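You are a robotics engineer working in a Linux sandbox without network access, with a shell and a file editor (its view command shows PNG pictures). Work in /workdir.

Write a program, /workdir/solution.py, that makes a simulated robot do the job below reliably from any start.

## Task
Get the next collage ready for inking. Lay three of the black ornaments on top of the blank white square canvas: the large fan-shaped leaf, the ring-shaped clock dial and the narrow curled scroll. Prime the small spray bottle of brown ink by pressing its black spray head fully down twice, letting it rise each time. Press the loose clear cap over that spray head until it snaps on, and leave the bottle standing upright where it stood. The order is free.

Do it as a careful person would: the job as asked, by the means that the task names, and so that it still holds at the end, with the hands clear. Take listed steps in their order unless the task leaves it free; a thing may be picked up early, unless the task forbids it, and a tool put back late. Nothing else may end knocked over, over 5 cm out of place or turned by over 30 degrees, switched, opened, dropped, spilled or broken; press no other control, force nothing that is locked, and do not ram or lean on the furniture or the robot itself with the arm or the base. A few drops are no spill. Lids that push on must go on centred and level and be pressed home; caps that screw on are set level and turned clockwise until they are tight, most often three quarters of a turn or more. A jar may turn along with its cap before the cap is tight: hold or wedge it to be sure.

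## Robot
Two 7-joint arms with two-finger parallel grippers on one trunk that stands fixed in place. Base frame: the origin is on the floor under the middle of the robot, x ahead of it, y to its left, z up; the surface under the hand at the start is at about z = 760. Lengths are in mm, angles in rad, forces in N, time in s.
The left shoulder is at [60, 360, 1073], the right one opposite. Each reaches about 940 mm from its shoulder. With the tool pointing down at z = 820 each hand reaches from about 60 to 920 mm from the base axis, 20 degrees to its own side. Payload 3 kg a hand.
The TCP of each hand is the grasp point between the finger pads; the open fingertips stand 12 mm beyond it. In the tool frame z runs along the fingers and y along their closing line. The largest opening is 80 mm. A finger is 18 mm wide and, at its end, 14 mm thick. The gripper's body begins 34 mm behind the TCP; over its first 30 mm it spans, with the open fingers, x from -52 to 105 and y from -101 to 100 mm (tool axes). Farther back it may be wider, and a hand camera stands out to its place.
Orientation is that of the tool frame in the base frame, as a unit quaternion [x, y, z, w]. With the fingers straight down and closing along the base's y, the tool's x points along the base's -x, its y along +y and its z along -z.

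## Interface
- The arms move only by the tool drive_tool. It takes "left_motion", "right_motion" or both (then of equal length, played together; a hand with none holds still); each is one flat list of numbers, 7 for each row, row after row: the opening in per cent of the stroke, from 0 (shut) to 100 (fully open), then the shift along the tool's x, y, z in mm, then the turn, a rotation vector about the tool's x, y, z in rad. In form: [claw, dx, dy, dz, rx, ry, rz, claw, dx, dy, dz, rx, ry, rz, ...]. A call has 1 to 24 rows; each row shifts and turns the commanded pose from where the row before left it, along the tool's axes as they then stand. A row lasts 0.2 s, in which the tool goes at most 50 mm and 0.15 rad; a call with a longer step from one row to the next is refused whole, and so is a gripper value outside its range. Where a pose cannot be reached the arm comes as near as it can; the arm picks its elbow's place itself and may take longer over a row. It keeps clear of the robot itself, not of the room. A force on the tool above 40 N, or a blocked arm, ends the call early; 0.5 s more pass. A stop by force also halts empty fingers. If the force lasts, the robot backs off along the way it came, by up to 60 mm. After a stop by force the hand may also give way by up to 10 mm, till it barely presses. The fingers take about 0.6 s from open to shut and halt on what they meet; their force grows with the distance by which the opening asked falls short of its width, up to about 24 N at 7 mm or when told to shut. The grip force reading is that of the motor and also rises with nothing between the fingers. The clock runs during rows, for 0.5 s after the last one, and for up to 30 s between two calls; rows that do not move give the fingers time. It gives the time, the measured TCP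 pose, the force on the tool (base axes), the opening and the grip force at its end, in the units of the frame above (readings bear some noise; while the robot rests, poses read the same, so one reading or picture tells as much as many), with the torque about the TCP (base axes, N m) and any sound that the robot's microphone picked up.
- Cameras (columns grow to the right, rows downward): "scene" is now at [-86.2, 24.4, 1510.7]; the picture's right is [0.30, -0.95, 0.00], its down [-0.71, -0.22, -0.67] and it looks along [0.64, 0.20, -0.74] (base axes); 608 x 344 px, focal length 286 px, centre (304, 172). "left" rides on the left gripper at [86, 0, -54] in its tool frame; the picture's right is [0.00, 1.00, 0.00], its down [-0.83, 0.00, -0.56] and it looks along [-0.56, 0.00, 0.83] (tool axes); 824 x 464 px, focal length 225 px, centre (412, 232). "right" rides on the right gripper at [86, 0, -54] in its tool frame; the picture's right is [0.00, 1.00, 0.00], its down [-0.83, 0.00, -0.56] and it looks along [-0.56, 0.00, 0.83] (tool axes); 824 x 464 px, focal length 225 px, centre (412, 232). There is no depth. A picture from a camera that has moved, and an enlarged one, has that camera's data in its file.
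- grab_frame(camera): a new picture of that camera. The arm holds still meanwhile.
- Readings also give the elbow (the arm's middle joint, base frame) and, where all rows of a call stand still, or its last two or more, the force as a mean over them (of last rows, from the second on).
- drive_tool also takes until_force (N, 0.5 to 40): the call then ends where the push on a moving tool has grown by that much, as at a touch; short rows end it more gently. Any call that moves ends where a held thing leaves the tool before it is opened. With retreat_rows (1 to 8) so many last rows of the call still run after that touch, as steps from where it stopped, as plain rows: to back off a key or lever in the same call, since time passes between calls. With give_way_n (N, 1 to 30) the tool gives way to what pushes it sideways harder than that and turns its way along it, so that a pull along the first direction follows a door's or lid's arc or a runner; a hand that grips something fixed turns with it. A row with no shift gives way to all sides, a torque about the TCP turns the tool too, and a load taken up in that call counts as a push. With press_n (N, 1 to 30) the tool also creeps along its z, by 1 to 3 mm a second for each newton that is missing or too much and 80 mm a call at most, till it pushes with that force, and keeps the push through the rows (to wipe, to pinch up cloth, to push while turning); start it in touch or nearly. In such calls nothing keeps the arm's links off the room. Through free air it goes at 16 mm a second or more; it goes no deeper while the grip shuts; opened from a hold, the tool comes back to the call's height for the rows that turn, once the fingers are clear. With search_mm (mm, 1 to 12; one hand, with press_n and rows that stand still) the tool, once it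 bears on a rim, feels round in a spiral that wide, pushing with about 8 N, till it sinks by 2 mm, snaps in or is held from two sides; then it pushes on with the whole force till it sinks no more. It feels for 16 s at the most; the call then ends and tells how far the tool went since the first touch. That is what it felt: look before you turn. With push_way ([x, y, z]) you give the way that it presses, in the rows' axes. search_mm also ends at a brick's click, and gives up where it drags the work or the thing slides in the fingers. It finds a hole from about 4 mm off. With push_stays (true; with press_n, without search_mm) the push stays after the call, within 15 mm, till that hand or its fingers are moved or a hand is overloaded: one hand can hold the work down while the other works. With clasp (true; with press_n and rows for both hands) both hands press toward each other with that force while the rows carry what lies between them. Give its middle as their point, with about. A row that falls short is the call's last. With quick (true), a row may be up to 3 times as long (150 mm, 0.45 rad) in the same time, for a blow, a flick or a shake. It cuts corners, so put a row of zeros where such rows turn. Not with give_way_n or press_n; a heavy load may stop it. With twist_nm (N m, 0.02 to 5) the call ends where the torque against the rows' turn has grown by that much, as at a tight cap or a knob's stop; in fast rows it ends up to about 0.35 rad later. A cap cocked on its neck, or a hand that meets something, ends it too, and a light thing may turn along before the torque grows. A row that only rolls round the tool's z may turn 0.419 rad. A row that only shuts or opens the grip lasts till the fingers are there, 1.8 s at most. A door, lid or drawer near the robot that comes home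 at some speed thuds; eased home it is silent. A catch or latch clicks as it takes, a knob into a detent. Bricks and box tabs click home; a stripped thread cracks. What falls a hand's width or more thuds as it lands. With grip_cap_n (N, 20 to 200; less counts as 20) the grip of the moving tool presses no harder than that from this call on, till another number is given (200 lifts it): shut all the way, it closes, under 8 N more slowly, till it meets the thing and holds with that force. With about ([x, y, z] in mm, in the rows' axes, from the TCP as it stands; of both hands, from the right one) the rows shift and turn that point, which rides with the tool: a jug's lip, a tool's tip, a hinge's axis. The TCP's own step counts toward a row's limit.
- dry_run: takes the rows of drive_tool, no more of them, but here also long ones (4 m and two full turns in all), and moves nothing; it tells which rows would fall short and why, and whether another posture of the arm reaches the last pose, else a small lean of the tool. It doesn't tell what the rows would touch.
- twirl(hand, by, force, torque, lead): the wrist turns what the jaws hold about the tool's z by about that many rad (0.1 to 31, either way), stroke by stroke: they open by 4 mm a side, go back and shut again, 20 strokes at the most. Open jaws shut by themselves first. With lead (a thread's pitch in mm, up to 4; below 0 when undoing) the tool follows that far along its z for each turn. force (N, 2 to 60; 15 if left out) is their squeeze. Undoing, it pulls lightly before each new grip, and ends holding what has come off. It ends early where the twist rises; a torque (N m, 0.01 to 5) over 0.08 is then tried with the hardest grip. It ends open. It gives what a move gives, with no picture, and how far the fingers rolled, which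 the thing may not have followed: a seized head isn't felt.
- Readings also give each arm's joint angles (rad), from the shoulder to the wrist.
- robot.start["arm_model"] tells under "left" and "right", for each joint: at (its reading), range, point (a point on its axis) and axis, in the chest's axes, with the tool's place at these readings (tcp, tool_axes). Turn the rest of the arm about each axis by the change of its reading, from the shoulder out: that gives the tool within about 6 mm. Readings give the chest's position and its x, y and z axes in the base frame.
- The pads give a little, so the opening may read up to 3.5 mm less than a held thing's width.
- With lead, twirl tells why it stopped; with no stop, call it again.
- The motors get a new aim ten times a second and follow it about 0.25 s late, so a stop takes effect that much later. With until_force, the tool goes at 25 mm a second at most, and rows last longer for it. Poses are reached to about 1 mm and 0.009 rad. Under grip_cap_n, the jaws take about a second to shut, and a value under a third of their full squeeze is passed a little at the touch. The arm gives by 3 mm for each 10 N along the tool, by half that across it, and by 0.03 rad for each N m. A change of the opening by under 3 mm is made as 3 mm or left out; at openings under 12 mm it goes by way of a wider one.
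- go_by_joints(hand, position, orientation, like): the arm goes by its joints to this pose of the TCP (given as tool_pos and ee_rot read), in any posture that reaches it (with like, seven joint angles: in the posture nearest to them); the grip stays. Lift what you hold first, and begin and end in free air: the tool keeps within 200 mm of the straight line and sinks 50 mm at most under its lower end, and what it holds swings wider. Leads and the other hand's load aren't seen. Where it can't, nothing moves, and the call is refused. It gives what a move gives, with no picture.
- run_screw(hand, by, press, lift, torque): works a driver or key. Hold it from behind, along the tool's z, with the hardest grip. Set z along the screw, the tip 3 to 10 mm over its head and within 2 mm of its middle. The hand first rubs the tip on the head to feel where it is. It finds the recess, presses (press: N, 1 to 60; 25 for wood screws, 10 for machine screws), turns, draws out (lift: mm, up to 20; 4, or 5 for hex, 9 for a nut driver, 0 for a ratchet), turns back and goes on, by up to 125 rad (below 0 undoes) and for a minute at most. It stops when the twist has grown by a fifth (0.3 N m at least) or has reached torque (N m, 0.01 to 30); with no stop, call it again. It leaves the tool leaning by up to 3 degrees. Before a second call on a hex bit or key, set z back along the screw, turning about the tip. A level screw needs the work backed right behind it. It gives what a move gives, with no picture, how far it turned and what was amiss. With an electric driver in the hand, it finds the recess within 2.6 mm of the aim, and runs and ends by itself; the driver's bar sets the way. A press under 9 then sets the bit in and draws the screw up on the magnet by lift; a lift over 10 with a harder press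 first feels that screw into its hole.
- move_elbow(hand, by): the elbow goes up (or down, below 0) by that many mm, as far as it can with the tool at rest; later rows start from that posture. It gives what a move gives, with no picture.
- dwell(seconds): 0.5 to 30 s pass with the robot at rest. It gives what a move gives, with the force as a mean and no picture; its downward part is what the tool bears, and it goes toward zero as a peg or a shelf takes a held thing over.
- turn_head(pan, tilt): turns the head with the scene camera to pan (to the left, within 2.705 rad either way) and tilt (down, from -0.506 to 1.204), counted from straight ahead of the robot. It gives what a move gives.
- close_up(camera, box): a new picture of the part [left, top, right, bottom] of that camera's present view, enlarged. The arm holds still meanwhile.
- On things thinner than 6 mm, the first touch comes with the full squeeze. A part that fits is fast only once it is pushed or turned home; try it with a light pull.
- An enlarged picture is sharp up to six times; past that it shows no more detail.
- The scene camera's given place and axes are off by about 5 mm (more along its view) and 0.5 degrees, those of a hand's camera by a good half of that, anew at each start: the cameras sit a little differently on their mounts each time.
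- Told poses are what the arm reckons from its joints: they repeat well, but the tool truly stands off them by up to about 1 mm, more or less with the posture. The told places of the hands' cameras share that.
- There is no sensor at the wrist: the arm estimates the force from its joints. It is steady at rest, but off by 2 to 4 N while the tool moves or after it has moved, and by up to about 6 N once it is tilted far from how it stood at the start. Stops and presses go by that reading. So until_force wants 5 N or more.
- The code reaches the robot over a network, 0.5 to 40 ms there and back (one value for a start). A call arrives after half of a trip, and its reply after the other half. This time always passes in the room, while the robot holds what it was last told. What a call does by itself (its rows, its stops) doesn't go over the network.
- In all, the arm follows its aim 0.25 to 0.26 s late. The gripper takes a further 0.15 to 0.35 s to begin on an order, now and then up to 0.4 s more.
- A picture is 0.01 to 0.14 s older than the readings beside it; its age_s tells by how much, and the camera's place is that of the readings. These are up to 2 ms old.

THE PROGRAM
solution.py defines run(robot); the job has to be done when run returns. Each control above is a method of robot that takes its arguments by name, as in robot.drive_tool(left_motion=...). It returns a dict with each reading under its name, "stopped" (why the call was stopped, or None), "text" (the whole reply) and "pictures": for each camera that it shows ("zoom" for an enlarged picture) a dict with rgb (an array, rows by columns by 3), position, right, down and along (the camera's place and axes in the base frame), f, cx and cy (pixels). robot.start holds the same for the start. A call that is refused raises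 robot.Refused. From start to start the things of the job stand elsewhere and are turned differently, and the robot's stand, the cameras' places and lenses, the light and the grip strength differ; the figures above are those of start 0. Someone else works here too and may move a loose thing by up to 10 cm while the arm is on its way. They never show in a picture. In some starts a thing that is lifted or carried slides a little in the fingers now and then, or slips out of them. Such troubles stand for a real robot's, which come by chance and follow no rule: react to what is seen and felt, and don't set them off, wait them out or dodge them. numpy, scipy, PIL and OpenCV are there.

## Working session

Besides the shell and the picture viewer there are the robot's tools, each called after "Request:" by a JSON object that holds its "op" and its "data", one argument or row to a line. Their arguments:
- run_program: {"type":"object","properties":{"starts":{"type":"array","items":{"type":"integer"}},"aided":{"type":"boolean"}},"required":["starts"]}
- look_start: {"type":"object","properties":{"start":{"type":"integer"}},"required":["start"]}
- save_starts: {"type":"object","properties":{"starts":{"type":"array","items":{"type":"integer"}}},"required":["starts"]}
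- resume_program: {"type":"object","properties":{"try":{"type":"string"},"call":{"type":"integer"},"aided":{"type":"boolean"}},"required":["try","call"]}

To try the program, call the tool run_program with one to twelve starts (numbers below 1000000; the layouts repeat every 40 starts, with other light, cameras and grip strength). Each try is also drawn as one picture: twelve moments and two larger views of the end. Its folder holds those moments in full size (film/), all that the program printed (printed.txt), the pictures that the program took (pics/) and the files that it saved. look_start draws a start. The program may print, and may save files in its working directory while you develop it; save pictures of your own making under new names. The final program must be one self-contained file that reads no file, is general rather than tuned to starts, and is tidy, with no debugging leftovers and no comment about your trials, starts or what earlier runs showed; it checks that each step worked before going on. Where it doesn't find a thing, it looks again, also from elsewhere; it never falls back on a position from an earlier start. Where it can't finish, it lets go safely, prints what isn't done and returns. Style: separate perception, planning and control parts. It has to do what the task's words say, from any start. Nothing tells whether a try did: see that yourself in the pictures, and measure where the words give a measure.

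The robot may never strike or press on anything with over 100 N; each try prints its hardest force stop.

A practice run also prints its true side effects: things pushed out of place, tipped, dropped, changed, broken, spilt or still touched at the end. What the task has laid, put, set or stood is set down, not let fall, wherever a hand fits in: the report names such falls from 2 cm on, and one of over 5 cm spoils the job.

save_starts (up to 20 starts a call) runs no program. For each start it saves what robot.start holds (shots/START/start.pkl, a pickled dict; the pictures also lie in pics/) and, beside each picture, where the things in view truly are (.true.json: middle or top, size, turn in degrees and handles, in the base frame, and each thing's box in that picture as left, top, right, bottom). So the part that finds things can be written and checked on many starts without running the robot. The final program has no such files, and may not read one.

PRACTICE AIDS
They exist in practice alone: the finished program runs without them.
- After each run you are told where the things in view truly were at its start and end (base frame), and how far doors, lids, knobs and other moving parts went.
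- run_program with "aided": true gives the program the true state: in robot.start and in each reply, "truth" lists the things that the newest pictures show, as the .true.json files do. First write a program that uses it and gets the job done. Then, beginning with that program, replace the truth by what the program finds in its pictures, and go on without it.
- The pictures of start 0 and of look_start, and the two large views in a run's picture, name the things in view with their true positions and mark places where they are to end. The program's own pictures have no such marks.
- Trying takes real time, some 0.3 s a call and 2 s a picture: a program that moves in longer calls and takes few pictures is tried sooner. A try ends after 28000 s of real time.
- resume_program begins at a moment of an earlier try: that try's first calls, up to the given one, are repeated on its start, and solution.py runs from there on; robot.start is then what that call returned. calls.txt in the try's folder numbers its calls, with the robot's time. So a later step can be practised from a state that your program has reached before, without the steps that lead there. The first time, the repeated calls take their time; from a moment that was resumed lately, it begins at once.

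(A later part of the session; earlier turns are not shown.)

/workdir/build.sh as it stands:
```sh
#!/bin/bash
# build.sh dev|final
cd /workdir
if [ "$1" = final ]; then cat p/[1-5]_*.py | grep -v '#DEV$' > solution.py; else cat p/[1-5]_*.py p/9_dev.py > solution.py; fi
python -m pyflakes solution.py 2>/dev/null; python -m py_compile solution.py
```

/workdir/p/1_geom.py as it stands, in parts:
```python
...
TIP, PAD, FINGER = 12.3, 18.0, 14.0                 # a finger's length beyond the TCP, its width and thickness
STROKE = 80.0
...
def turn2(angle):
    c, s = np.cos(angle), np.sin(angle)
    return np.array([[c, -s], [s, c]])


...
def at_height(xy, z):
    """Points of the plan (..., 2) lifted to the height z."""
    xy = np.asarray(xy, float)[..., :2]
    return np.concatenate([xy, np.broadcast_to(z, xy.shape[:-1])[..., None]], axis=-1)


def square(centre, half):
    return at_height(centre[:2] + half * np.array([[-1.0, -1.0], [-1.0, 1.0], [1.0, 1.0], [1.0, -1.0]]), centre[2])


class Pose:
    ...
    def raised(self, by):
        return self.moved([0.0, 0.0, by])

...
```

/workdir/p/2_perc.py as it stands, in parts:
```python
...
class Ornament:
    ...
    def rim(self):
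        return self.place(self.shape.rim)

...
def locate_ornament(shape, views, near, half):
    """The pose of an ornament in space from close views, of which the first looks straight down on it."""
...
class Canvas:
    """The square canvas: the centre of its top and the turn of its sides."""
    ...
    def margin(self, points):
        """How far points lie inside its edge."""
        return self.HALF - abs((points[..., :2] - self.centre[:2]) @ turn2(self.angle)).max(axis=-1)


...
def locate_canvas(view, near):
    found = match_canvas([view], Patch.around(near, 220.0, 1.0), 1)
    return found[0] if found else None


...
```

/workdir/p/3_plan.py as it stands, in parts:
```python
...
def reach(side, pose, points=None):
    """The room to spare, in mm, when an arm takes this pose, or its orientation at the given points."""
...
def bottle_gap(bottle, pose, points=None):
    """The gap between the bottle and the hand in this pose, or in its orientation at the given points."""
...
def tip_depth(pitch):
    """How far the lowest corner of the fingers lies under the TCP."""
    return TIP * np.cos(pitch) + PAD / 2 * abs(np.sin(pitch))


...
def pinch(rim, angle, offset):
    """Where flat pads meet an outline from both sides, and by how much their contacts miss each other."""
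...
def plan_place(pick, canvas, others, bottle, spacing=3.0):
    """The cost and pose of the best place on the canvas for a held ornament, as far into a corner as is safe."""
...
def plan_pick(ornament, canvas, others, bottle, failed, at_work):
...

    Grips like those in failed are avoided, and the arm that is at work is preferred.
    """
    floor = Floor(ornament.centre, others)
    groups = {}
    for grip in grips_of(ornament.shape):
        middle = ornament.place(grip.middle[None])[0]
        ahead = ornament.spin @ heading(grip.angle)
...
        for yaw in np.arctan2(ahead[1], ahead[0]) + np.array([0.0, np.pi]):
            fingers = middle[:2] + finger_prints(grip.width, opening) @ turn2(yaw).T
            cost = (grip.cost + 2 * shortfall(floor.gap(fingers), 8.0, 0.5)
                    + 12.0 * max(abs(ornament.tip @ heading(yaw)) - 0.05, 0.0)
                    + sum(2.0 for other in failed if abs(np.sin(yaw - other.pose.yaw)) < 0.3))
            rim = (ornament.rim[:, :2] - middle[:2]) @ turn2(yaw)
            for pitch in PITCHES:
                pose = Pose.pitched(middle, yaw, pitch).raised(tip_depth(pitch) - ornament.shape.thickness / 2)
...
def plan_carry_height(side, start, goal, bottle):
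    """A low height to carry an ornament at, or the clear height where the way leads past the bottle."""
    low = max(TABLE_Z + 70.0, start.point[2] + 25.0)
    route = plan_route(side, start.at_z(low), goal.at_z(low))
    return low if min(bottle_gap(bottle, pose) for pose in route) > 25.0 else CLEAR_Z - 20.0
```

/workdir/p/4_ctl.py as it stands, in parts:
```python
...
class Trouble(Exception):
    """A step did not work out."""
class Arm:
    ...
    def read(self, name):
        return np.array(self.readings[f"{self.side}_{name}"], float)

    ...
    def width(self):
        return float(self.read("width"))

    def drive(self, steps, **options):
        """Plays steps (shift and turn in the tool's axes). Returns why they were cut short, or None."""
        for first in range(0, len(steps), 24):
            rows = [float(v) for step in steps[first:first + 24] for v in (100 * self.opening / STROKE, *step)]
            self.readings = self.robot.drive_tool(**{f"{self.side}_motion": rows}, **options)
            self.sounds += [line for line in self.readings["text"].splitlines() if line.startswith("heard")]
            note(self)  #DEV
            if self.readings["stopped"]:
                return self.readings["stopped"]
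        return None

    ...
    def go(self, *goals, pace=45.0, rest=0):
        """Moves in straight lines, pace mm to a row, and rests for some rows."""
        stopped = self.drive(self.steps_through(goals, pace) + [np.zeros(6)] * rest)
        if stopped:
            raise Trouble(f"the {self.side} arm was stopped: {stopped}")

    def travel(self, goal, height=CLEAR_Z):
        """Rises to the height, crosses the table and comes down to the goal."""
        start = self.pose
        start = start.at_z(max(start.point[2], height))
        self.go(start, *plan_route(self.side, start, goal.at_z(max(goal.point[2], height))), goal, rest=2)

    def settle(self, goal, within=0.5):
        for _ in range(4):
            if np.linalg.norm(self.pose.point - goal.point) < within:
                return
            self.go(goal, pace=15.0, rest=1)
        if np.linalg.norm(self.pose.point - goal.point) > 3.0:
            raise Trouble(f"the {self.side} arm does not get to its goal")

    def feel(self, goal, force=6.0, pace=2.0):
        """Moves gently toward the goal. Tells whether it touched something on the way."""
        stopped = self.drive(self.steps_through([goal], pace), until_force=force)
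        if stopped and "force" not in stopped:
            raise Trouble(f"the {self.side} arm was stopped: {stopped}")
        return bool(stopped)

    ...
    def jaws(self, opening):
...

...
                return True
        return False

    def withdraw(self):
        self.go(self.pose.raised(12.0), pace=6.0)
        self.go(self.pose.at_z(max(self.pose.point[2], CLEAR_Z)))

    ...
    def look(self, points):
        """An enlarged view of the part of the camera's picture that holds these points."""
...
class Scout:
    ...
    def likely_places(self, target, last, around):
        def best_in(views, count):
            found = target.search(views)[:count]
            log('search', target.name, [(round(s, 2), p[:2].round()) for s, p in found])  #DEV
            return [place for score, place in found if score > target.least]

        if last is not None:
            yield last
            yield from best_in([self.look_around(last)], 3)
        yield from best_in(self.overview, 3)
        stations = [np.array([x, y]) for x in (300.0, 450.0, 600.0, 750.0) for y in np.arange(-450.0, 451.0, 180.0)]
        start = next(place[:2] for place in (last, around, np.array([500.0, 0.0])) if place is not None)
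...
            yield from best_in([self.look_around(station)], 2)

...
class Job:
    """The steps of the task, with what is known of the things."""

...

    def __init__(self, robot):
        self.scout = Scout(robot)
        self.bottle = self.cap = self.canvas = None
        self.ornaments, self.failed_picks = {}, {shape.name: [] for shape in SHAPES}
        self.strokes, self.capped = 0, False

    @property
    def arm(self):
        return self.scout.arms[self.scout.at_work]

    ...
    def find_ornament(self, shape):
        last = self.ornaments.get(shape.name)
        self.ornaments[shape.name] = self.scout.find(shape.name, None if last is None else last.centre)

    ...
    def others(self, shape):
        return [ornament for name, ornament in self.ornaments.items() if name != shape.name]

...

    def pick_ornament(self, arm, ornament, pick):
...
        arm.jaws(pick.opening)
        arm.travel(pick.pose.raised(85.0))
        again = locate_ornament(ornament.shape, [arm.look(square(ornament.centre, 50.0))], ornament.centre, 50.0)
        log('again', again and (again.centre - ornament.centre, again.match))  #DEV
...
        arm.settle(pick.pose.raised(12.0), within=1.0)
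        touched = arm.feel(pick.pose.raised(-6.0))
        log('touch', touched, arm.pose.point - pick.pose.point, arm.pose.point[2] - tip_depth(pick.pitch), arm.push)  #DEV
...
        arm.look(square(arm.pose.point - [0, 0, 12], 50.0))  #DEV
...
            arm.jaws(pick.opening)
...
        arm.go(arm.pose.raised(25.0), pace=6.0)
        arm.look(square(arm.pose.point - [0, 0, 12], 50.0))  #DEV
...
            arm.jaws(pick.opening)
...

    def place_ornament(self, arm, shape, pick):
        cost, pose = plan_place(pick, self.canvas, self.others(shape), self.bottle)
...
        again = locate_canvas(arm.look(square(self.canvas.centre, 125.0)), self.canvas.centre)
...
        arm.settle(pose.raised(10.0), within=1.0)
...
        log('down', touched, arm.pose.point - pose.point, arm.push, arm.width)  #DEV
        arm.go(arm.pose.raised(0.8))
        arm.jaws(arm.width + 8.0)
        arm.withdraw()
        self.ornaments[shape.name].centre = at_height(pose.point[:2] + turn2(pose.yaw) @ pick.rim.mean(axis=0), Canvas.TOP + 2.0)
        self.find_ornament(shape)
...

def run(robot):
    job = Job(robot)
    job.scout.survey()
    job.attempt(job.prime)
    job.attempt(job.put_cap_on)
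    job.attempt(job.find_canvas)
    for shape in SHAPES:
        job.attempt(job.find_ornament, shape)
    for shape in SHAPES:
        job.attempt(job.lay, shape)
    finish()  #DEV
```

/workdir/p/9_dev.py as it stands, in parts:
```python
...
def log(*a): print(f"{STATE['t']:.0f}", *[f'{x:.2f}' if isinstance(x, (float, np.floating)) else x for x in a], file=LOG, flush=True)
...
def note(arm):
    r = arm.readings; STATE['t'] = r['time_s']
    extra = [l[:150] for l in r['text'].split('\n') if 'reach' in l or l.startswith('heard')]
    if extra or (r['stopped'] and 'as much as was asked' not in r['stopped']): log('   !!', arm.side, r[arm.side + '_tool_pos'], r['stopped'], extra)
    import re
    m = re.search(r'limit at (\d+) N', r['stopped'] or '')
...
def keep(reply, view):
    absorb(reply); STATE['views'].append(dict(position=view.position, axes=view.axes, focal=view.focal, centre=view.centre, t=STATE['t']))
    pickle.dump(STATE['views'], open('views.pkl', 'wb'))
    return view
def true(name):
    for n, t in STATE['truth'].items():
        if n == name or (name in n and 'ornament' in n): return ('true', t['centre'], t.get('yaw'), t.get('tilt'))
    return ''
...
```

```bash
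cd /workdir && python - <<'E'
import re
s = open('p/4_ctl.py').read()

s = s.replace('''    def withdraw(self):
''', '''    def pinch(self, width):
        """Closes the fingers step by step on a thing of about this width. Tells whether they hold it."""
        for opening in np.arange(width + 1.6, width - 15.0, -3.2):
            self.jaws(opening)
            log('  pinch', opening, self.width, self.read("gripper_force"), self.pose.point[2] - TIP, self.push)  #DEV
            if self.read("gripper_force") > 19.0:
                return True
        return False

    def withdraw(self):
''')
s = s.replace('''        self.opening = min(opening, STROKE)
        self.drive([np.zeros(6)] * 2)
''', '''        self.opening = float(np.clip(opening, 0.0, STROKE))
        self.go(rest=2)
''')
a = s.index('    def pick_ornament(')
b = s.index('def run(robot)')
s = s[:a] + '''    def pick_ornament(self, arm, ornament, pick):
        name = ornament.shape.name
        arm.jaws(pick.opening)
        arm.travel(pick.pose.raised(85.0))
        again = locate_ornament(ornament.shape, [arm.look(square(ornament.centre, 50.0))], ornament.centre, 50.0)
        log('again', again and (again.centre - ornament.centre, again.match))  #DEV
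        if again is None or again.match < 0.7 * ornament.shape.least or np.linalg.norm(again.centre - ornament.centre) > 4.0:
            raise Trouble(f"the {name} was moved")
        arm.settle(pick.pose.raised(12.0), within=1.0)
        touched = arm.feel(pick.pose.raised(-6.0))
        log('touch', touched, arm.pose.point - pick.pose.point, arm.pose.point[2] - tip_depth(pick.pitch), arm.push)  #DEV
        held = arm.pinch(pick.width)
        arm.look(square(arm.pose.point - [0, 0, 12], 50.0))  #DEV
        log('gripped', held, arm.width, pick.width, true(name))  #DEV
        if not held:
            self.failed_picks[name].append(pick)
            arm.jaws(pick.opening)
            raise Trouble(f"the {name} is not in the fingers")
        arm.go(arm.pose.raised(25.0), pace=6.0)
        arm.look(square(arm.pose.point - [0, 0, 12], 50.0))  #DEV
        log('lifted', arm.width, arm.read("gripper_force"), true(name))  #DEV
        if arm.read("gripper_force") < 8.0:
            self.failed_picks[name].append(pick)
            arm.jaws(pick.opening)
            raise Trouble(f"the {name} is not in the fingers")

    def place_ornament(self, arm, shape, pick):
        cost, pose = plan_place(pick, self.canvas, self.others(shape), self.bottle)
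        height = plan_carry_height(arm.side, arm.pose, pose, self.bottle)
        log('place', cost, pose.point, pose.yaw, reach(arm.side, pose), bottle_gap(self.bottle, pose), height)  #DEV
        arm.travel(pose.raised(30.0), height)
        again = locate_canvas(arm.look(square(self.canvas.centre, 125.0)), self.canvas.centre)
        log('canvas again', again and (again.centre - self.canvas.centre, again.match), true(shape.name))  #DEV
        arm.settle(pose.raised(10.0), within=1.0)
        touched = arm.feel(pose.raised(-4.0), force=5.0)
        log('down', touched, arm.pose.point - pose.point, arm.push, arm.width)  #DEV
        arm.go(arm.pose.raised(0.8))
        arm.jaws(arm.width + 8.0)
        arm.withdraw()
        self.ornaments[shape.name].centre = at_height(pose.point[:2] + turn2(pose.yaw) @ pick.rim.mean(axis=0), Canvas.TOP + 2.0)
        self.find_ornament(shape)
        log('margin', self.canvas.margin(self.ornaments[shape.name].rim).min())  #DEV


''' + s[b:]
s = s.replace('''        for station in sorted(stations, key=lambda station: np.linalg.norm(station - start)):''', '''        for station in sorted(stations, key=lambda station: np.linalg.norm(station - start))[:3]:''')
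s = s.replace('ATTEMPTS = 5', 'ATTEMPTS = 3')
s = s.replace('''            note(self)  #DEV
''', '''            note(self)  #DEV
''')
open('p/4_ctl.py','w').write(s)
s = open('p/3_plan.py').read()
s = s.replace('opening = min(grip.width + 16.0, STROKE)', 'opening = min(grip.width + 10.0, STROKE)')
open('p/3_plan.py','w').write(s)
s = open('p/9_dev.py').read()
s = s.replace('''def keep(reply''', '''    import re
    m = re.search(r'limit at (\\d+) N', r['stopped'] or '')
    if m and int(m.group(1)) > 300: raise SystemError('blow-up')
def keep(reply''')
open('p/9_dev.py','w').write(s)
E
./build.sh dev
```

```text
(no output)
```

Request:
{"op": "run_program", "data": {
  "starts": [4,1],
  "aided": true
}}

```text
start 4: the program ran to its end; ended at 355 s after 240 calls; force stops 0; side effects: none; picture: runs/019_start4/film.png
truly, at the start (base frame, mm): acanthus leaf ornament middle [682.0, 122.0, 764.0], turned -90.0 degrees; blank canvas middle [334.0, 102.0, 768.0], turned 2.0 degrees; clock dial ornament middle [662.0, 187.0, 763.0], turned 10.0 degrees; scroll ornament middle [700.0, 42.0, 763.0], turned -90.0 degrees; brown ink mister spray head middle [420.0, -70.0, 859.0], slid to -0.0 (shut 0.0, open 5.0); brown ink mister pump collar middle [420.0, -70.0, 806.0], turned -90.0 degrees; teal ink mister spray head middle [580.0, -380.0, 859.0], slid to -0.0 (shut 0.0, open 5.0); teal ink mister clear overcap middle [580.0, -380.0, 856.0], turned -90.0 degrees; teal ink mister pump collar middle [580.0, -380.0, 806.0], turned -90.0 degrees; brown ink mister middle [420.0, -70.0, 797.0], turned -90.0 degrees; paper violet middle [616.0, 328.0, 789.0], turned -90.0 degrees; keyhole ornament middle [650.0, -150.0, 763.0], turned -90.0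 degrees; filigree diamond ornament middle [650.0, -210.0, 762.0], turned -90.0 degrees; brown ink mister clear overcap middle [390.0, -170.0, 775.0], turned -90.0 degrees; paper violet middle [558.0, 342.0, 789.0], turned -90.0 degrees; paper violet middle [593.0, 371.0, 789.0], turned -90.0 degrees
truly, at the end (base frame, mm): acanthus leaf ornament middle [366.0, 141.0, 779.0], turned -60.0 degrees; blank canvas middle [337.0, 103.0, 768.0], turned 2.0 degrees; clock dial ornament middle [374.0, 70.0, 778.0], turned 11.0 degrees; scroll ornament middle [287.0, 138.0, 779.0], turned -118.0 degrees; brown ink mister spray head middle [421.0, -71.0, 859.0], slid to -0.0 (shut 0.0, open 5.0); brown ink mister pump collar middle [421.0, -71.0, 806.0], turned -90.0 degrees; paper violet middle [558.0, 342.0, 789.0], turned -90.0 degrees; brown ink mister clear overcap middle [421.0, -71.0, 856.0], turned -90.0 degrees; brown ink mister middle [421.0, -71.0, 797.0], turned -90.0 degrees; paper violet middle [556.0, 398.0, 789.0], turned -90.0 degrees; paper violet middle [616.0, 328.0, 789.0], turned -90.0 degrees; paper violet middle [593.0, 371.0, 789.0], turned -90.0 degrees; trinket dish middle [593.0, 371.0, 782.0], turned -90.0 degrees; pressed sisal pad middle [593.0, 371.0, 774.0], turned -90.0 degrees; paper violet middle [604.0, 416.0, 789.0], turned -90.0 degrees; paper violet middle [639.0, 376.0, 789.0], turned -90.0 degrees
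truly, parts that move: brown ink mister spray head slides from 0 (shut) to 5 (open) mm: -0 at the start, -0 to 5 on the way, -0 at the end; teal ink mister spray head slides from 0 (shut) to 5 (open) mm: -0 at the start, -0 to -0 on the way, -0 at the end; water mister spray head slides from 0 (shut) to 5 (open) mm: -0 at the start, -0 to -0 on the way, -0 at the end

start 1: the program ran to its end; ended at 510 s after 372 calls; force stops 0; side effects: dial ornament was dropped, not set down; clock dial ornament was let fall 16 cm into its place; picture: runs/019_start1/film.png
truly, at the start (base frame, mm): acanthus leaf ornament middle [682.0, 122.0, 764.0], turned -90.0 degrees; blank canvas middle [364.0, 106.0, 768.0], turned -139.0 degrees; clock dial ornament middle [609.0, 204.0, 762.0], turned 49.0 degrees; scroll ornament middle [700.0, 42.0, 763.0], turned -90.0 degrees; brown ink mister spray head middle [420.0, -70.0, 859.0], slid to -0.0 (shut 0.0, open 5.0); brown ink mister pump collar middle [420.0, -70.0, 806.0], turned -90.0 degrees; paper violet middle [616.0, 328.0, 789.0], turned -90.0 degrees; paper violet middle [558.0, 342.0, 789.0], turned -90.0 degrees; paper violet middle [593.0, 371.0, 789.0], turned -90.0 degrees; paper violet middle [639.0, 376.0, 789.0], turned -90.0 degrees; trinket dish middle [593.0, 371.0, 782.0], turned -90.0 degrees; paper violet middle [556.0, 398.0, 789.0], turned -90.0 degrees; pressed sisal pad middle [593.0, 371.0, 774.0], turned -90.0 degrees; paper violet middle [604.0, 416.0, 789.0], turned -90.0 degrees; teal ink mister spray head middle [580.0, -380.0, 859.0], slid to -0.0 (shut 0.0, open 5.0); teal ink mister clear overcap middle [580.0, -380.0, 856.0], turned -90.0 degrees
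truly, at the end (base frame, mm): acanthus leaf ornament middle [359.0, 51.0, 779.0], turned -100.0 degrees; blank canvas middle [364.0, 106.0, 768.0], turned -138.0 degrees; clock dial ornament middle [713.0, 181.0, 763.0], turned 52.0 degrees; scroll ornament middle [382.0, 163.0, 779.0], turned -114.0 degrees; brown ink mister pump collar middle [419.0, -70.0, 806.0], turned -89.0 degrees; paper violet middle [558.0, 342.0, 789.0], turned -90.0 degrees; paper violet middle [616.0, 328.0, 789.0], turned -90.0 degrees; paint-stained paper sheet middle [685.0, 77.0, 762.0], its own corners [[530.0, 173.0, 761.0], [542.0, -36.0, 761.0], [828.0, -14.0, 779.0], [827.0, 190.0, 765.0]], 100% lying open; paper violet middle [593.0, 371.0, 789.0], turned -90.0 degrees; trinket dish middle [593.0, 371.0, 782.0], turned -90.0 degrees; brown ink mister middle [419.0, -70.0, 797.0], turned -89.0 degrees; pressed sisal pad middle [593.0, 371.0, 774.0], turned -90.0 degrees; paper violet middle [556.0, 398.0, 789.0], turned -90.0 degrees; stout mushroom cut-out middle [709.0, 269.0, 761.0], turned -90.0 degrees; paper violet middle [639.0, 376.0, 789.0], turned -90.0 degrees; paper violet middle [604.0, 416.0, 789.0], turned -90.0 degrees
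truly, parts that move: brown ink mister spray head slides from 0 (shut) to 5 (open) mm: -0 at the start, -0 to 5 on the way, -0 at the end; teal ink mister spray head slides from 0 (shut) to 5 (open) mm: -0 at the start, -0 to -0 on the way, -0 at the end; water mister spray head slides from 0 (shut) to 5 (open) mm: -0 at the start, -0 to -0 on the way, -0 at the end
```

```bash
cd /workdir; for d in $(ls -d runs/* | tail -2); do echo == $d; grep -v '  pump\|disc\|glance\|search' $d/log.txt | cut -c1-200 | head -90; done
```

```text
== runs/019_start1
18 calib [-1.06  0.09  5.58  0.    0.01  0.  ] 4267 0.15
43    [truth] paper blossom [800.0, -125.0, 783.0] -> [852.0, -76.0, 783.0] 0
46    [truth] paper blossom [852.0, -76.0, 783.0] -> [800.0, -125.0, 783.0] 0
53 calib [-2.07  1.59  3.97 -0.   -0.   -0.  ] 5082 0.18
73 still bottle [(1.13, array([ 1.8, -0.2]))]
77 still bottle [(2.93, array([ 1.3, -0.5]))]
86    !! right [420.3, -71.5, 874.4] None ['heard: click']
101    !! right [420.8, -71.3, 873.7] None ['heard: click']
116 still bottle [(1.12, array([ 1.8, -0.3]))]
126 still cap [(1.33, array([-0.5, -1.2])), (0.8, array([19.1, 64.6]))]
133 cap in hand [ 0.36 -0.   25.  ] 24.40
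135    [truth] brown ink mister clear overcap [390.0, -170.0, 775.0] -> [420.0, -70.0, 919.0] 1
135 still bottle [(2.77, array([1. , 0.2])), (0.02, array([-34.2,  25.8])), (0.02, array([ 75.4, -20.6]))]
146 rim -0.72 [ 0.14 -0.11 -0.  ] 1.40
150 entered 1.12 [1.46 1.62 0.  ] 20.10 ['heard: click', 'heard: click']
156    [truth] brown ink mister clear overcap [420.0, -70.0, 919.0] -> [449.0, 11.0, 964.0] 2
158    [truth] brown ink mister clear overcap [449.0, 11.0, 964.0] -> [421.0, -65.0, 964.0] 2
158 still bottle [(2.56, array([0.4, 0.8])), (0.02, array([84.4, -7.2])), (0.02, array([-26.8,  44.8]))]
159    [truth] brown ink mister clear overcap [421.0, -65.0, 964.0] -> [421.0, -70.0, 919.0] 2
159 still bottle [(2.72, array([ 0.4, -0. ])), (0.02, array([-34. ,  25.6])), (0.02, array([ 75.6, -20.8]))]
169 rim -0.63 [ 0.1  0.1 -0. ] 1.50
173 entered 1.93 [ 0.58  1.17 -0.  ] 17.70 ['heard: click', 'heard: click']
178    [truth] brown ink mister clear overcap [421.0, -70.0, 919.0] -> [449.0, 10.0, 962.0] 2
180    [truth] brown ink mister clear overcap [449.0, 10.0, 962.0] -> [422.0, -65.0, 962.0] 2
180 still bottle [(2.53, array([0.1, 0.1])), (0.02, array([84.9, -7.9])), (0.02, array([-27.9,  43.3]))]
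182    [truth] brown ink mister clear overcap [422.0, -65.0, 962.0] -> [420.0, -70.0, 919.0] 2
182 still bottle [(2.74, array([0.5, 0.4])), (0.02, array([-32.3,  27.6])), (0.02, array([ 75.7, -20.4]))]
194 rim -0.32 [-0.06 -0.08  0.  ] 0.50
198 entered 0.92 [1.46 2.05 0.  ] 18.80 ['heard: click', 'heard: click']
203    [truth] brown ink mister clear overcap [420.0, -70.0, 919.0] -> [449.0, 9.0, 963.0] 1
204    [truth] brown ink mister clear overcap [449.0, 9.0, 963.0] -> [422.0, -66.0, 963.0] 1
204 still bottle [(2.56, array([0.5, 0.3])), (0.02, array([ 88.5, -10.1])), (0.02, array([-25.9,  44.3]))]
206    [truth] brown ink mister clear overcap [422.0, -66.0, 963.0] -> [421.0, -71.0, 919.0] 1
206 still bottle [(2.74, array([1.1, 1.4])), (0.02, array([ 76.3, -20.2])), (0.02, array([-34.1,  26.2]))]
215 rim -0.53 [ 0.01 -0.09  0.  ] 1.80
219 entered 1.73 [0.89 1.28 0.  ] 17.60 ['heard: click', 'heard: click']
224    [truth] brown ink mister clear overcap [421.0, -71.0, 919.0] -> [449.0, 10.0, 963.0] 1
226    [truth] brown ink mister clear overcap [449.0, 10.0, 963.0] -> [422.0, -65.0, 963.0] 1
226 still bottle [(2.53, array([0.2, 0.5])), (0.02, array([85. , -7.5])), (0.02, array([-27. ,  43.7]))]
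235 TROUBLE put_cap_on the cap does not go onto the bottle
239    [truth] brown ink mister clear overcap [422.0, -65.0, 963.0] -> [391.0, -171.0, 776.0] 0
241 still bottle [(2.56, array([0.5, 0.4])), (0.02, array([84.5, -7.6])), (0.02, array([-27.5,  43.6]))]
246 still cap [(1.4, array([-0.6, -0.9])), (0.72, array([19. , 64.9]))]
252 cap in hand [-0.03  0.   24.6 ] 24.40
254    [truth] brown ink mister clear overcap [391.0, -171.0, 776.0] -> [421.0, -70.0, 919.0] 0
254 still bottle [(2.76, array([0.2, 0.8])), (0.02, array([-33.4,  27.2])), (0.02, array([ 74.6, -20.8]))]
266 rim -0.93 [ 0.23  0.03 -0.  ] -0.90
270 entered 1.13 [ 0.99  1.15 -0.  ] 19.70 ['heard: click', 'heard: click']
274    [truth] brown ink mister clear overcap [421.0, -70.0, 919.0] -> [450.0, 11.0, 963.0] 1
276    [truth] brown ink mister clear overcap [450.0, 11.0, 963.0] -> [422.0, -65.0, 963.0] 1
276 still bottle [(2.52, array([0.5, 0.7])), (0.02, array([-26.7,  43.9])), (0.02, array([84.5, -8.1]))]
278    [truth] brown ink mister clear overcap [422.0, -65.0, 963.0] -> [421.0, -69.0, 919.0] 1
278 still bottle [(2.73, array([0.4, 0.2])), (0.02, array([-31.6,  29. ])), (0.02, array([ 74.8, -19.8]))]
287 rim -0.61 [0.47 0.17 0.01] 0.00
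291 entered 5.91 [-0.39  1.05  0.  ] 8.80 ['heard: click', 'heard: click']
294    !! right [420.9, -70.1, 865.2] None ['heard: snap']
294 pressed 8.01 17.90 ['heard: click', 'heard: click', 'heard: snap']
303    [truth] brown ink mister clear overcap [421.0, -69.0, 919.0] -> [419.0, -70.0, 856.0] 0
303 canvas (array([365., 105., 777.]), 42.0, 0.8356427550315857) ('true', [364.0, 106.0, 768.0], -139.0, 0)
328 ornament dial (array([609.9 , 204.38, 760.34]), array([-2.6 ,  4.38]), 0.4245572296901986) ('true', [609.0, 204.0, 762.0], 49.0, 0)
338    [truth] scalloped mini frame [868.0, 216.0, 763.0] -> [879.0, 117.0, 763.0] 0
341 ornament leaf (array([680.98, 127.57, 761.75]), array([-0.03,  1.41]), 0.6021478987051776) ('true', [682.0, 122.0, 764.0], -90.0, 0)
360 ornament scroll (array([700.77,  42.77, 762.19]), array([-0.24,  1.08]), 0.7379497098855438) ('true', [700.0, 42.0, 763.0], -90.0, 0)
367 ornament dial (array([610.86, 204.5 , 762.73]), array([-1.19,  1.9 ]), 0.48421500657178007) ('true', [609.0, 204.0, 762.0], 49.0, 0)
367 pick dial 0.06 left [610.87 204.51 773.53] 5.24 0.00 57.58 225.86
373 again (array([-2.26,  0.48,  0.  ]), 0.4491842003659813)
377 touch True [ 1.13 -0.41  0.77] 762.00 -0.80
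378   pinch 59.18 58.90 0.3 762.00 -0.20
379    !! left [611.6, 204.4, 774.4] stopped in row 2 (left hand): the held thing left the tool; the commanded pose is now the measured one []
379 TROUBLE lay the left arm was stopped: stopped in row 2 (left hand): the held thing left the tool; the commanded pose is now the measured one
383    [truth] clock dial ornament [609.0, 204.0, 762.0] -> [646.0, 142.0, 923.0] 0
385    [truth] clock dial ornament [646.0, 142.0, 923.0] -> [576.0, 103.0, 925.0] 0
388    [truth] clock dial ornament [576.0, 103.0, 925.0] -> [715.0, 183.0, 924.0] 0
388    [truth] scalloped mini frame [879.0, 117.0, 763.0] -> [868.0, 216.0, 763.0] 0
388 ornament dial (array([579.19, 221.01, 761.02]), array([-0.41,  1.85]), 0.4397045986333672) ('true', [715.0, 183.0, 924.0], 51.0, 0)
388 pick dial 0.05 left [579.2  221.01 771.82] 5.24 0.00 57.58 259.48
390    !! left [715.4, 182.5, 935.9] None ['heard: thud']
392    [truth] clock dial ornament [715.0, 183.0, 924.0] -> [715.0, 183.0, 763.0] 0
392 again (array([-0.2 ,  0.09,  0.  ]), 0.4363256604875285)
396 touch True [0.5  0.09 1.88] 761.40 1.20
397   pinch 59.18 58.60 0.0 761.30 0.30
399   pinch 55.98 55.70 0.0 761.40 0.10
400   pinch 52.78 52.80 0.0 761.30 -0.20
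400   pinch 49.58 49.60 0.1 761.30 -0.30
401   pinch 46.38 46.70 0.1 761.30 -0.50
402   pinch 43.18 42.90 0.1 761.30 -0.30
402 gripped False 42.90 57.58 ('true', [715.0, 183.0, 763.0], 52.0, 0)
404 TROUBLE lay the dial is not in the fingers
412 ornament dial (array([579.22, 221.21, 761.65]), array([-1.49,  2.29]), 0.4386924622290217) ('true', [715.0, 183.0, 763.0], 52.0, 0)
412 pick dial 0.06 left [579.23 221.21 772.45] 4.89 0.00 57.58 259.46
== runs/019_start4
18 calib [ 0.76 -0.5   0.15 -0.   -0.    0.  ] 3788 0.14
43    [truth] paper blossom [800.0, -125.0, 783.0] -> [852.0, -76.0, 783.0] 0
46    [truth] paper blossom [852.0, -76.0, 783.0] -> [800.0, -125.0, 783.0] 0
53 calib [-0.98 -0.75  6.94 -0.01  0.01  0.01] 4962 0.20
74 still bottle [(1.5, array([ 0.7, -0.2]))]
77 still bottle [(2.96, array([ 1. , -0.1]))]
84    !! right [420.2, -68.8, 874.1] None ['heard: click']
103    !! right [421.2, -68.9, 874.5] None ['heard: click']
118 still bottle [(0.78, array([0.9, 0.1]))]
128 still cap [(1.12, array([-0.2, -1.3])), (0.83, array([19.4, 63.1])), (0.61, array([ 83.8, -22.3]))]
133 cap in hand [ 0.18  0.   25.1 ] 24.10
136    [truth] brown ink mister clear overcap [390.0, -170.0, 775.0] -> [421.0, -69.0, 918.0] 0
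136 still bottle [(2.76, array([-0. , -0.1]))]
148 rim -0.42 [0.3  0.51 0.01] 1.80
152 entered 6.11 [ 0.11 -0.16 -0.  ] 8.60 ['heard: click', 'heard: click']
156    !! right [421.2, -68.5, 865.4] None ['heard: snap']
156 pressed 8.12 20.30 ['heard: click', 'heard: click', 'heard: snap']
165    [truth] brown ink mister clear overcap [421.0, -69.0, 918.0] -> [421.0, -71.0, 856.0] 0
165 canvas (array([335. , 102.5, 777. ]), 2.0, 0.8092440366744995) ('true', [334.0, 102.0, 768.0], 2.0, 0)
188    [truth] scalloped mini frame [868.0, 216.0, 763.0] -> [879.0, 117.0, 763.0] 0
190 ornament dial (array([662.19, 186.32, 760.9 ]), array([-1.04,  0.78]), 0.6875535370861896) ('true', [662.0, 187.0, 763.0], 10.0, 1)
199    [truth] scalloped mini frame [879.0, 117.0, 763.0] -> [868.0, 216.0, 763.0] 0
201    [truth] scalloped mini frame [868.0, 216.0, 763.0] -> [879.0, 117.0, 763.0] 0
203 ornament leaf (array([680.47, 126.97, 761.98]), array([ 0.46, -1.77]), 0.8206759984278565) ('true', [682.0, 122.0, 764.0], -90.0, 0)
222 ornament scroll (array([700.56,  42.01, 762.66]), array([-0.31,  1.45]), 0.7696612313859822) ('true', [700.0, 42.0, 763.0], -90.0, 0)
229 ornament dial (array([662.26, 186.35, 761.52]), array([-1.61,  1.64]), 0.6662409538474883) ('true', [662.0, 187.0, 763.0], 10.0, 1)
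229 pick dial 0.06 left [662.27 186.36 772.32] 5.24 0.00 57.58 172.11
234 again (array([-0.4 ,  0.51,  0.  ]), 0.6257431141494826)
238 touch True [-0.07 -0.06  1.98] 762.00 -0.70
240   pinch 59.18 59.20 0.6 762.00 -1.40
241   pinch 55.98 56.40 17.5 762.00 -1.50
242   pinch 52.78 56.40 23.9 762.00 -1.40
242 gripped True 56.40 57.58 ('true', [662.0, 187.0, 763.0], 11.0, 0)
244    [truth] clock dial ornament [662.0, 187.0, 763.0] -> [662.0, 186.0, 787.0] 0
244 lifted 56.40 24.3 ('true', [662.0, 186.0, 787.0], 11.0, 0)
244 place -0.03 [372.23  67.78 789.3 ] 5.24 149.65 75.72 830.00
247    [truth] clock dial ornament [662.0, 186.0, 787.0] -> [371.0, 69.0, 807.0] 0
247 canvas again (array([-1., -2.,  0.]), 0.3367271423339844) ('true', [371.0, 69.0, 807.0], 11.0, 0)
251 down False [ 0.37  0.02 -1.6 ] 3.00 56.40
257    [truth] clock dial ornament [371.0, 69.0, 807.0] -> [375.0, 70.0, 778.0] 0
261 ornament dial (array([374.75,  69.09, 777.38]), array([-0.21, -0.04]), 0.8412308224964835) ('true', [375.0, 70.0, 778.0], 11.0, 0)
261 margin 7.66
264    [truth] paper blossom [800.0, -125.0, 783.0] -> [861.0, -54.0, 783.0] 0
266    [truth] paper blossom [861.0, -54.0, 783.0] -> [800.0, -125.0, 783.0] 0
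266    [truth] paper blossom [800.0, -125.0, 783.0] -> [861.0, -54.0, 783.0] 0
266    [truth] paper blossom [861.0, -54.0, 783.0] -> [852.0, -76.0, 783.0] 0
268    [truth] scalloped mini frame [879.0, 117.0, 763.0] -> [868.0, 216.0, 763.0] 0
268    [truth] scalloped mini frame [868.0, 216.0, 763.0] -> [879.0, 117.0, 763.0] 0
268 ornament leaf (array([683.31, 127.6 , 762.25]), array([ 0.58, -0.45]), 0.8056576588864865) ('true', [684.0, 123.0, 764.0], -90.0, 0)
268 pick leaf 0.02 left [684.11 127.9  772.06] 5.07 0.00 62.68 133.55
273 again (array([0.16, 0.1 , 0.  ]), 0.7965721284114679)
277 touch True [ 0.79 -0.    2.24] 762.00 -1.00
278   pinch 64.28 63.20 3.5 762.00 -1.40
280   pinch 61.08 62.60 17.7 762.00 -1.30
281   pinch 57.88 62.60 25.0 762.00 -1.40
281 gripped True 62.60 62.68 ('true', [685.0, 122.0, 764.0], -90.0, 0)
283    [truth] acanthus leaf ornament [685.0, 122.0, 764.0] -> [684.0, 122.0, 788.0] 0
283 lifted 62.60 25.1 ('true', [684.0, 122.0, 788.0], -90.0, 0)
283 place 0.01 [363.52 145.52 789.3 ] 5.59 93.65 117.48 830.00
286    [truth] acanthus leaf ornament [684.0, 122.0, 788.0] -> [367.0, 141.0, 808.0] 0
286 canvas again (array([3., 2., 0.]), 0.5392640829086304) ('true', [367.0, 141.0, 808.0], -60.0, 0)
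290 down True [-0.02 -0.12 -1.7 ] 5.50 62.60
296    [truth] acanthus leaf ornament [367.0, 141.0, 808.0] -> [366.0, 141.0, 779.0] 0
300 ornament leaf (array([362.15, 144.43, 777.52]), array([-0.04, -0.6 ]), 0.8759056056333888) ('true', [366.0, 141.0, 779.0], -60.0, 0)
300 margin 11.46
305    [truth] paper blossom [852.0, -76.0, 783.0] -> [800.0, -125.0, 783.0] 0
309 ornament scroll (array([701.89,  42.58, 762.33]), array([-1.25,  1.39]), 0.781834370390709) ('true', [701.0, 43.0, 763.0], -91.0, 0)
309 pick scroll -0.19 left [701.15  40.69 772.69] 5.91 0.00 24.39 83.84
316    [truth] paper blossom [800.0, -125.0, 783.0] -> [861.0, -54.0, 783.0] 0
316    [truth] paper blossom [861.0, -54.0, 783.0] -> [852.0, -76.0, 783.0] 0
316    [truth] paper blossom [852.0, -76.0, 783.0] -> [800.0, -125.0, 783.0] 0
316 again (array([-0.53,  0.01,  0.  ]), 0.8002940731571975)
320 touch True [ 0.75 -0.19  1.81] 762.20 0.00
321   pinch 25.99 25.20 3.0 762.10 -0.30
322   pinch 22.79 24.10 19.8 762.10 -0.30
322    [truth] paper blossom [800.0, -125.0, 783.0] -> [862.0, -54.0, 783.0] 0
322    [truth] paper blossom [862.0, -54.0, 783.0] -> [852.0, -76.0, 783.0] 0
322    [truth] paper blossom [852.0, -76.0, 783.0] -> [800.0, -125.0, 783.0] 0
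322 gripped True 24.10 24.39 ('true', [702.0, 42.0, 763.0], -91.0, 0)
324    [truth] scroll ornament [702.0, 42.0, 763.0] -> [702.0, 42.0, 788.0] 0
324    [truth] paper blossom [800.0, -125.0, 783.0] -> [862.0, -54.0, 783.0] 0
324    [truth] paper blossom [862.0, -54.0, 783.0] -> [852.0, -76.0, 783.0] 0
324    [truth] paper blossom [852.0, -76.0, 783.0] -> [800.0, -125.0, 783.0] 0
324 lifted 24.10 20.8 ('true', [702.0, 42.0, 788.0], -91.0, 0)
324 place -0.24 [285.77 136.8  789.3 ] 5.41 39.47 177.48 910.00
329    [truth] scroll ornament [702.0, 42.0, 788.0] -> [286.0, 137.0, 807.0] 0
329 canvas again (array([0., 1., 0.]), 0.5492748618125916) ('true', [286.0, 137.0, 807.0], -118.0, 0)
333 down True [-0.17  0.1  -1.2 ] 0.60 24.10
351    [truth] scroll ornament [286.0, 137.0, 807.0] -> [287.0, 138.0, 779.0] 0
355 ornament scroll (array([287.43, 138.44, 777.01]), array([-1.2,  0.5]), 0.9088419697632326) ('true', [287.0, 138.0, 779.0], -118.0, 0)
```

View /workdir/runs/019_start4/film.png

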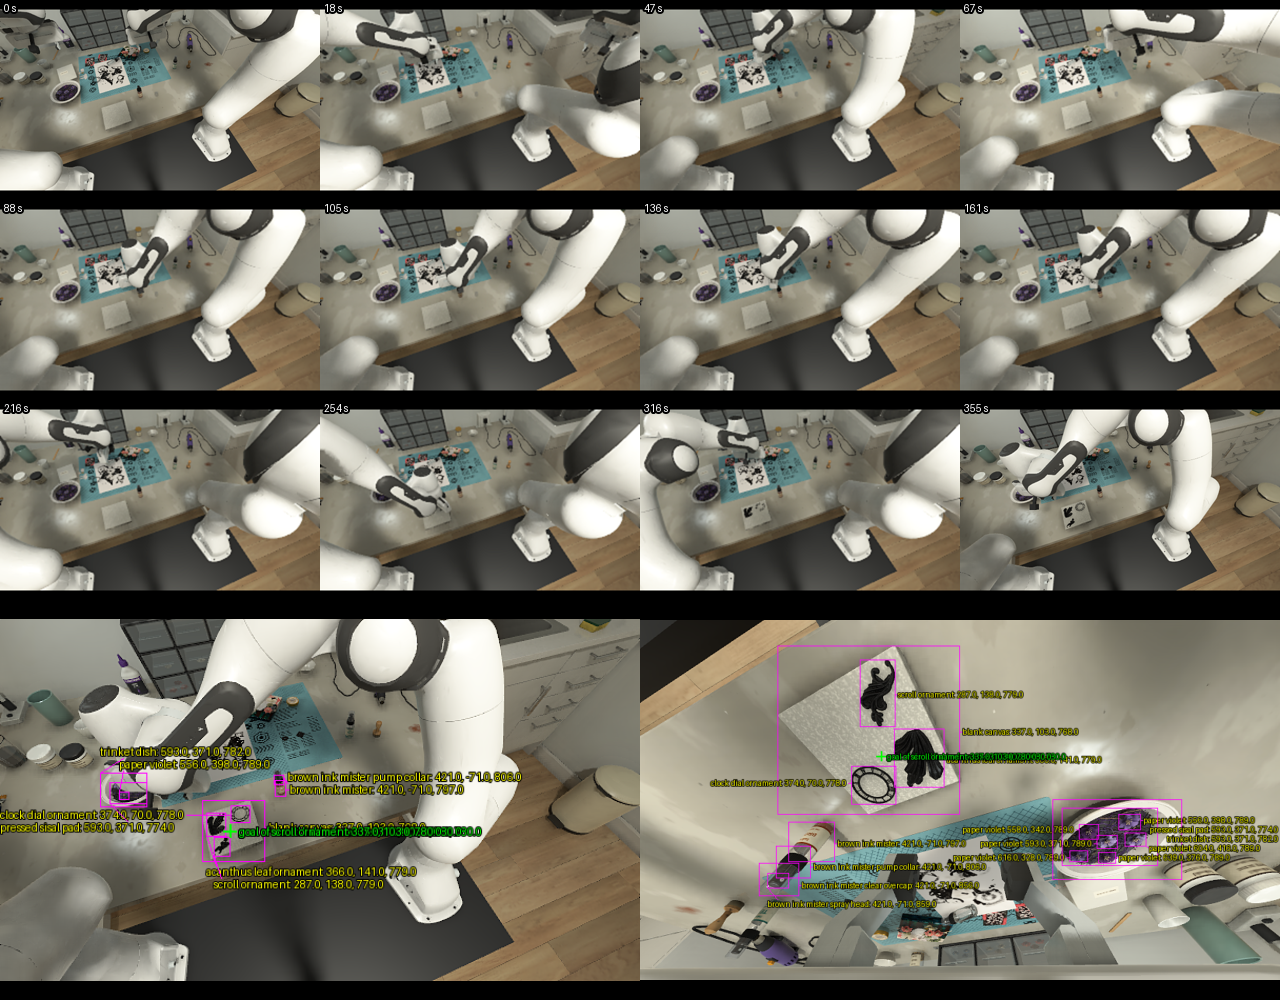

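```bash
cd /workdir && grep 'disc' runs/019_start1/log.txt | cut -c1-170 | head -12; grep 'disc' runs/019_start4/log.txt | cut -c1-170; ls src; grep -n -B1 -A1 ' 1[34][0-9]\.[0-9] s' runs/019_start1/calls.txt | cut -d- -f2- | tr '\n' ';' | cut -c1-900
```

```text
72 disc [420.44 -71.12 836.  ] 13.19 0.92 ('true', [420.0, -70.0, 797.0], -90.0, 0)
115 disc [420.19 -70.71 836.  ] 13.20 0.92 ('true', [420.0, -70.0, 797.0], -90.0, 0)
121 disc [ 390.74 -171.27  790.  ] 11.24 0.79 ('true', [390.0, -170.0, 775.0], -90.0, 0)
156 disc [420.76 -71.07 836.  ] 13.22 0.92 ('true', [420.0, -70.0, 797.0], -90.0, 0)
178 disc [420.39 -71.45 836.  ] 13.23 0.92 ('true', [420.0, -70.0, 797.0], -90.0, 0)
203 disc [420.66 -71.18 836.  ] 13.26 0.92 ('true', [420.0, -70.0, 797.0], -90.0, 0)
224 disc [420.83 -71.23 836.  ] 13.22 0.92 ('true', [420.0, -70.0, 797.0], -90.0, 0)
239 disc [421.03 -71.23 836.  ] 13.20 0.92 ('true', [420.0, -70.0, 797.0], -90.0, 0)
243 disc [ 391.68 -172.05  790.  ] 11.19 0.82 ('true', [391.0, -171.0, 776.0], -90.0, 0)
274 disc [421.22 -71.33 836.  ] 13.22 0.92 ('true', [421.0, -70.0, 797.0], -89.0, 0)
72 disc [420.25 -69.25 836.  ] 13.16 0.92 ('true', [420.0, -70.0, 797.0], -90.0, 0)
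117 disc [421.04 -68.84 836.  ] 13.19 0.92 ('true', [421.0, -70.0, 797.0], -90.0, 0)
122 disc [ 390.7  -169.09  790.  ] 11.15 0.82 ('true', [390.0, -170.0, 775.0], -90.0, 0)
a_geom.py
b_calib.py
c_plastic.py
d_orn.py
e_round.py
f_things.py
x_cap.py
x_cap2.py
x_cap3.py
x_cap4.py
x_cap5.py
x_collect.py
x_ctl.py
x_reach.py
96 129.6 s drive_tool;97:97 130.5 s drive_tool;98:98 131.4 s drive_tool;99:99 132.7 s drive_tool;100:100 135.2 s drive_tool;101:101 135.2 s close_up;102:102 136.5 s drive_tool;103:103 137.4 s drive_tool;104:104 138.3 s drive_tool;105:105 139.2 s drive_tool;106:106 141.7 s drive_tool;107:107 142.7 s drive_tool;108:108 143.6 s drive_tool;109:109 144.5 s drive_tool;110:110 146.3 s drive_tool;111 150.4 s drive_tool;
```

```bash
cd /workdir && ls runs | tr '\n' ' '; echo; cat src/x_cap4.py | head -70; cat src/x_cap5.py | head -70
```

```text
002_start1 003_start4 004_start11 004_start12 005_start4 006_start0 006_start9 007_start9 008_start0 008_start11 008_start12 008_start2 008_start44 008_start5 008_start56 008_start7 009_start4 009_start7 010_start4 010_start7 011_start4 012_start4 013_start4 014_start4 015_start0 016_start4 017_start4 018_start4 019_start1 019_start4 

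def run(robot):
    np.set_printoptions(precision=2, suppress=True)
    shared = {'r': robot.start}
    R = Arm(robot, 'right', shared); R.claw = 0
    aim = np.array([421.0, -68.73]); z0 = 786.2; yaw = 1.28
    R.still(1, grip_cap_n=200); brief(R, 'grip')
    R.settle(Pose(at_height(aim, z0 + 88 + 1.0), yaw), 0.25)
    R.still(3, press_n=28, search_mm=2); brief(R, f'd{R.pose.point[2] - z0 + 760:.1f}'); say(R.r['text'])
    R.look(square(R.pose.point, 35, 850))
    R.claw = 60; R.still(1); brief(R, 'open')
    R.go(R.pose.at_z(930)); 
    R.go(R.eye_at(at_height(aim, 980) - 110 * at_height(heading(yaw), 0), yaw), rest=2)
    R.look(square(aim, 35, 850))
    say(truth(shared['r'], 'brown ink mister clear overcap'))

def run(robot):
    np.set_printoptions(precision=2, suppress=True)
    shared = {'r': robot.start}
    R = Arm(robot, 'right', shared); R.claw = 0
    aim = np.array([421.0, -68.73]); drop = 26.2; yaw = 1.28
    R.still(1, grip_cap_n=200); brief(R, 'grip')
    def at(mouth, lean):
        p = Pose(mouth, yaw, lean)
        return p.moved(-drop * p.axes[:, 2])
    def mouth():
        p = R.pose
        return p.point + drop * p.axes[:, 2] - [*aim, 848]
    def rep(t): brief(R, f'{t} {mouth()} {R.pose.lean}')
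    way = heading(yaw + np.pi / 2)          # the low edge
    def lean(a): return a * np.array([-way[1], way[0]])
    R.settle(at([*aim, 851], lean(0)), 0.3)
    R.settle(at([*(aim + 1.2 * way), 851], lean(0.12)), 0.3); rep('tilted')
    def step(d, a0, a1):
        here = R.pose
        m = here.point + drop * here.axes[:, 2]
        goal = at(m + d, here.lean + lean(a1 - a0))
        R.go(goal)
    for i in range(5):
        step([0, 0, -1], 0, 0); rep('down')
        if R.force[2] > 3: break
    R.look(square(aim, 18, 850))
    for i in range(4):
        step([*(-0.5 * way), -0.3], 0, 0); rep('hook')
    R.look(square(aim, 18, 850))
    for i in range(6):
        step([0, 0, -0.6], 0, -0.02); rep('level')
    R.look(square(aim, 18, 850))
    for i in range(20):
        step([0, 0, -1], 0, 0); rep('push')
        if R.force[2] > 33 or R.r['stopped']: break
    R.look(square(aim, 18, 850))
    R.claw = 60; R.still(1); brief(R, 'open')
    R.go(R.pose.at_z(930)); 
    R.go(R.eye_at(at_height(aim, 980) - 110 * at_height(heading(yaw), 0), yaw), rest=2)
    R.look(square(aim, 35, 850))
    say(truth(shared['r'], 'brown ink mister clear overcap'))
```

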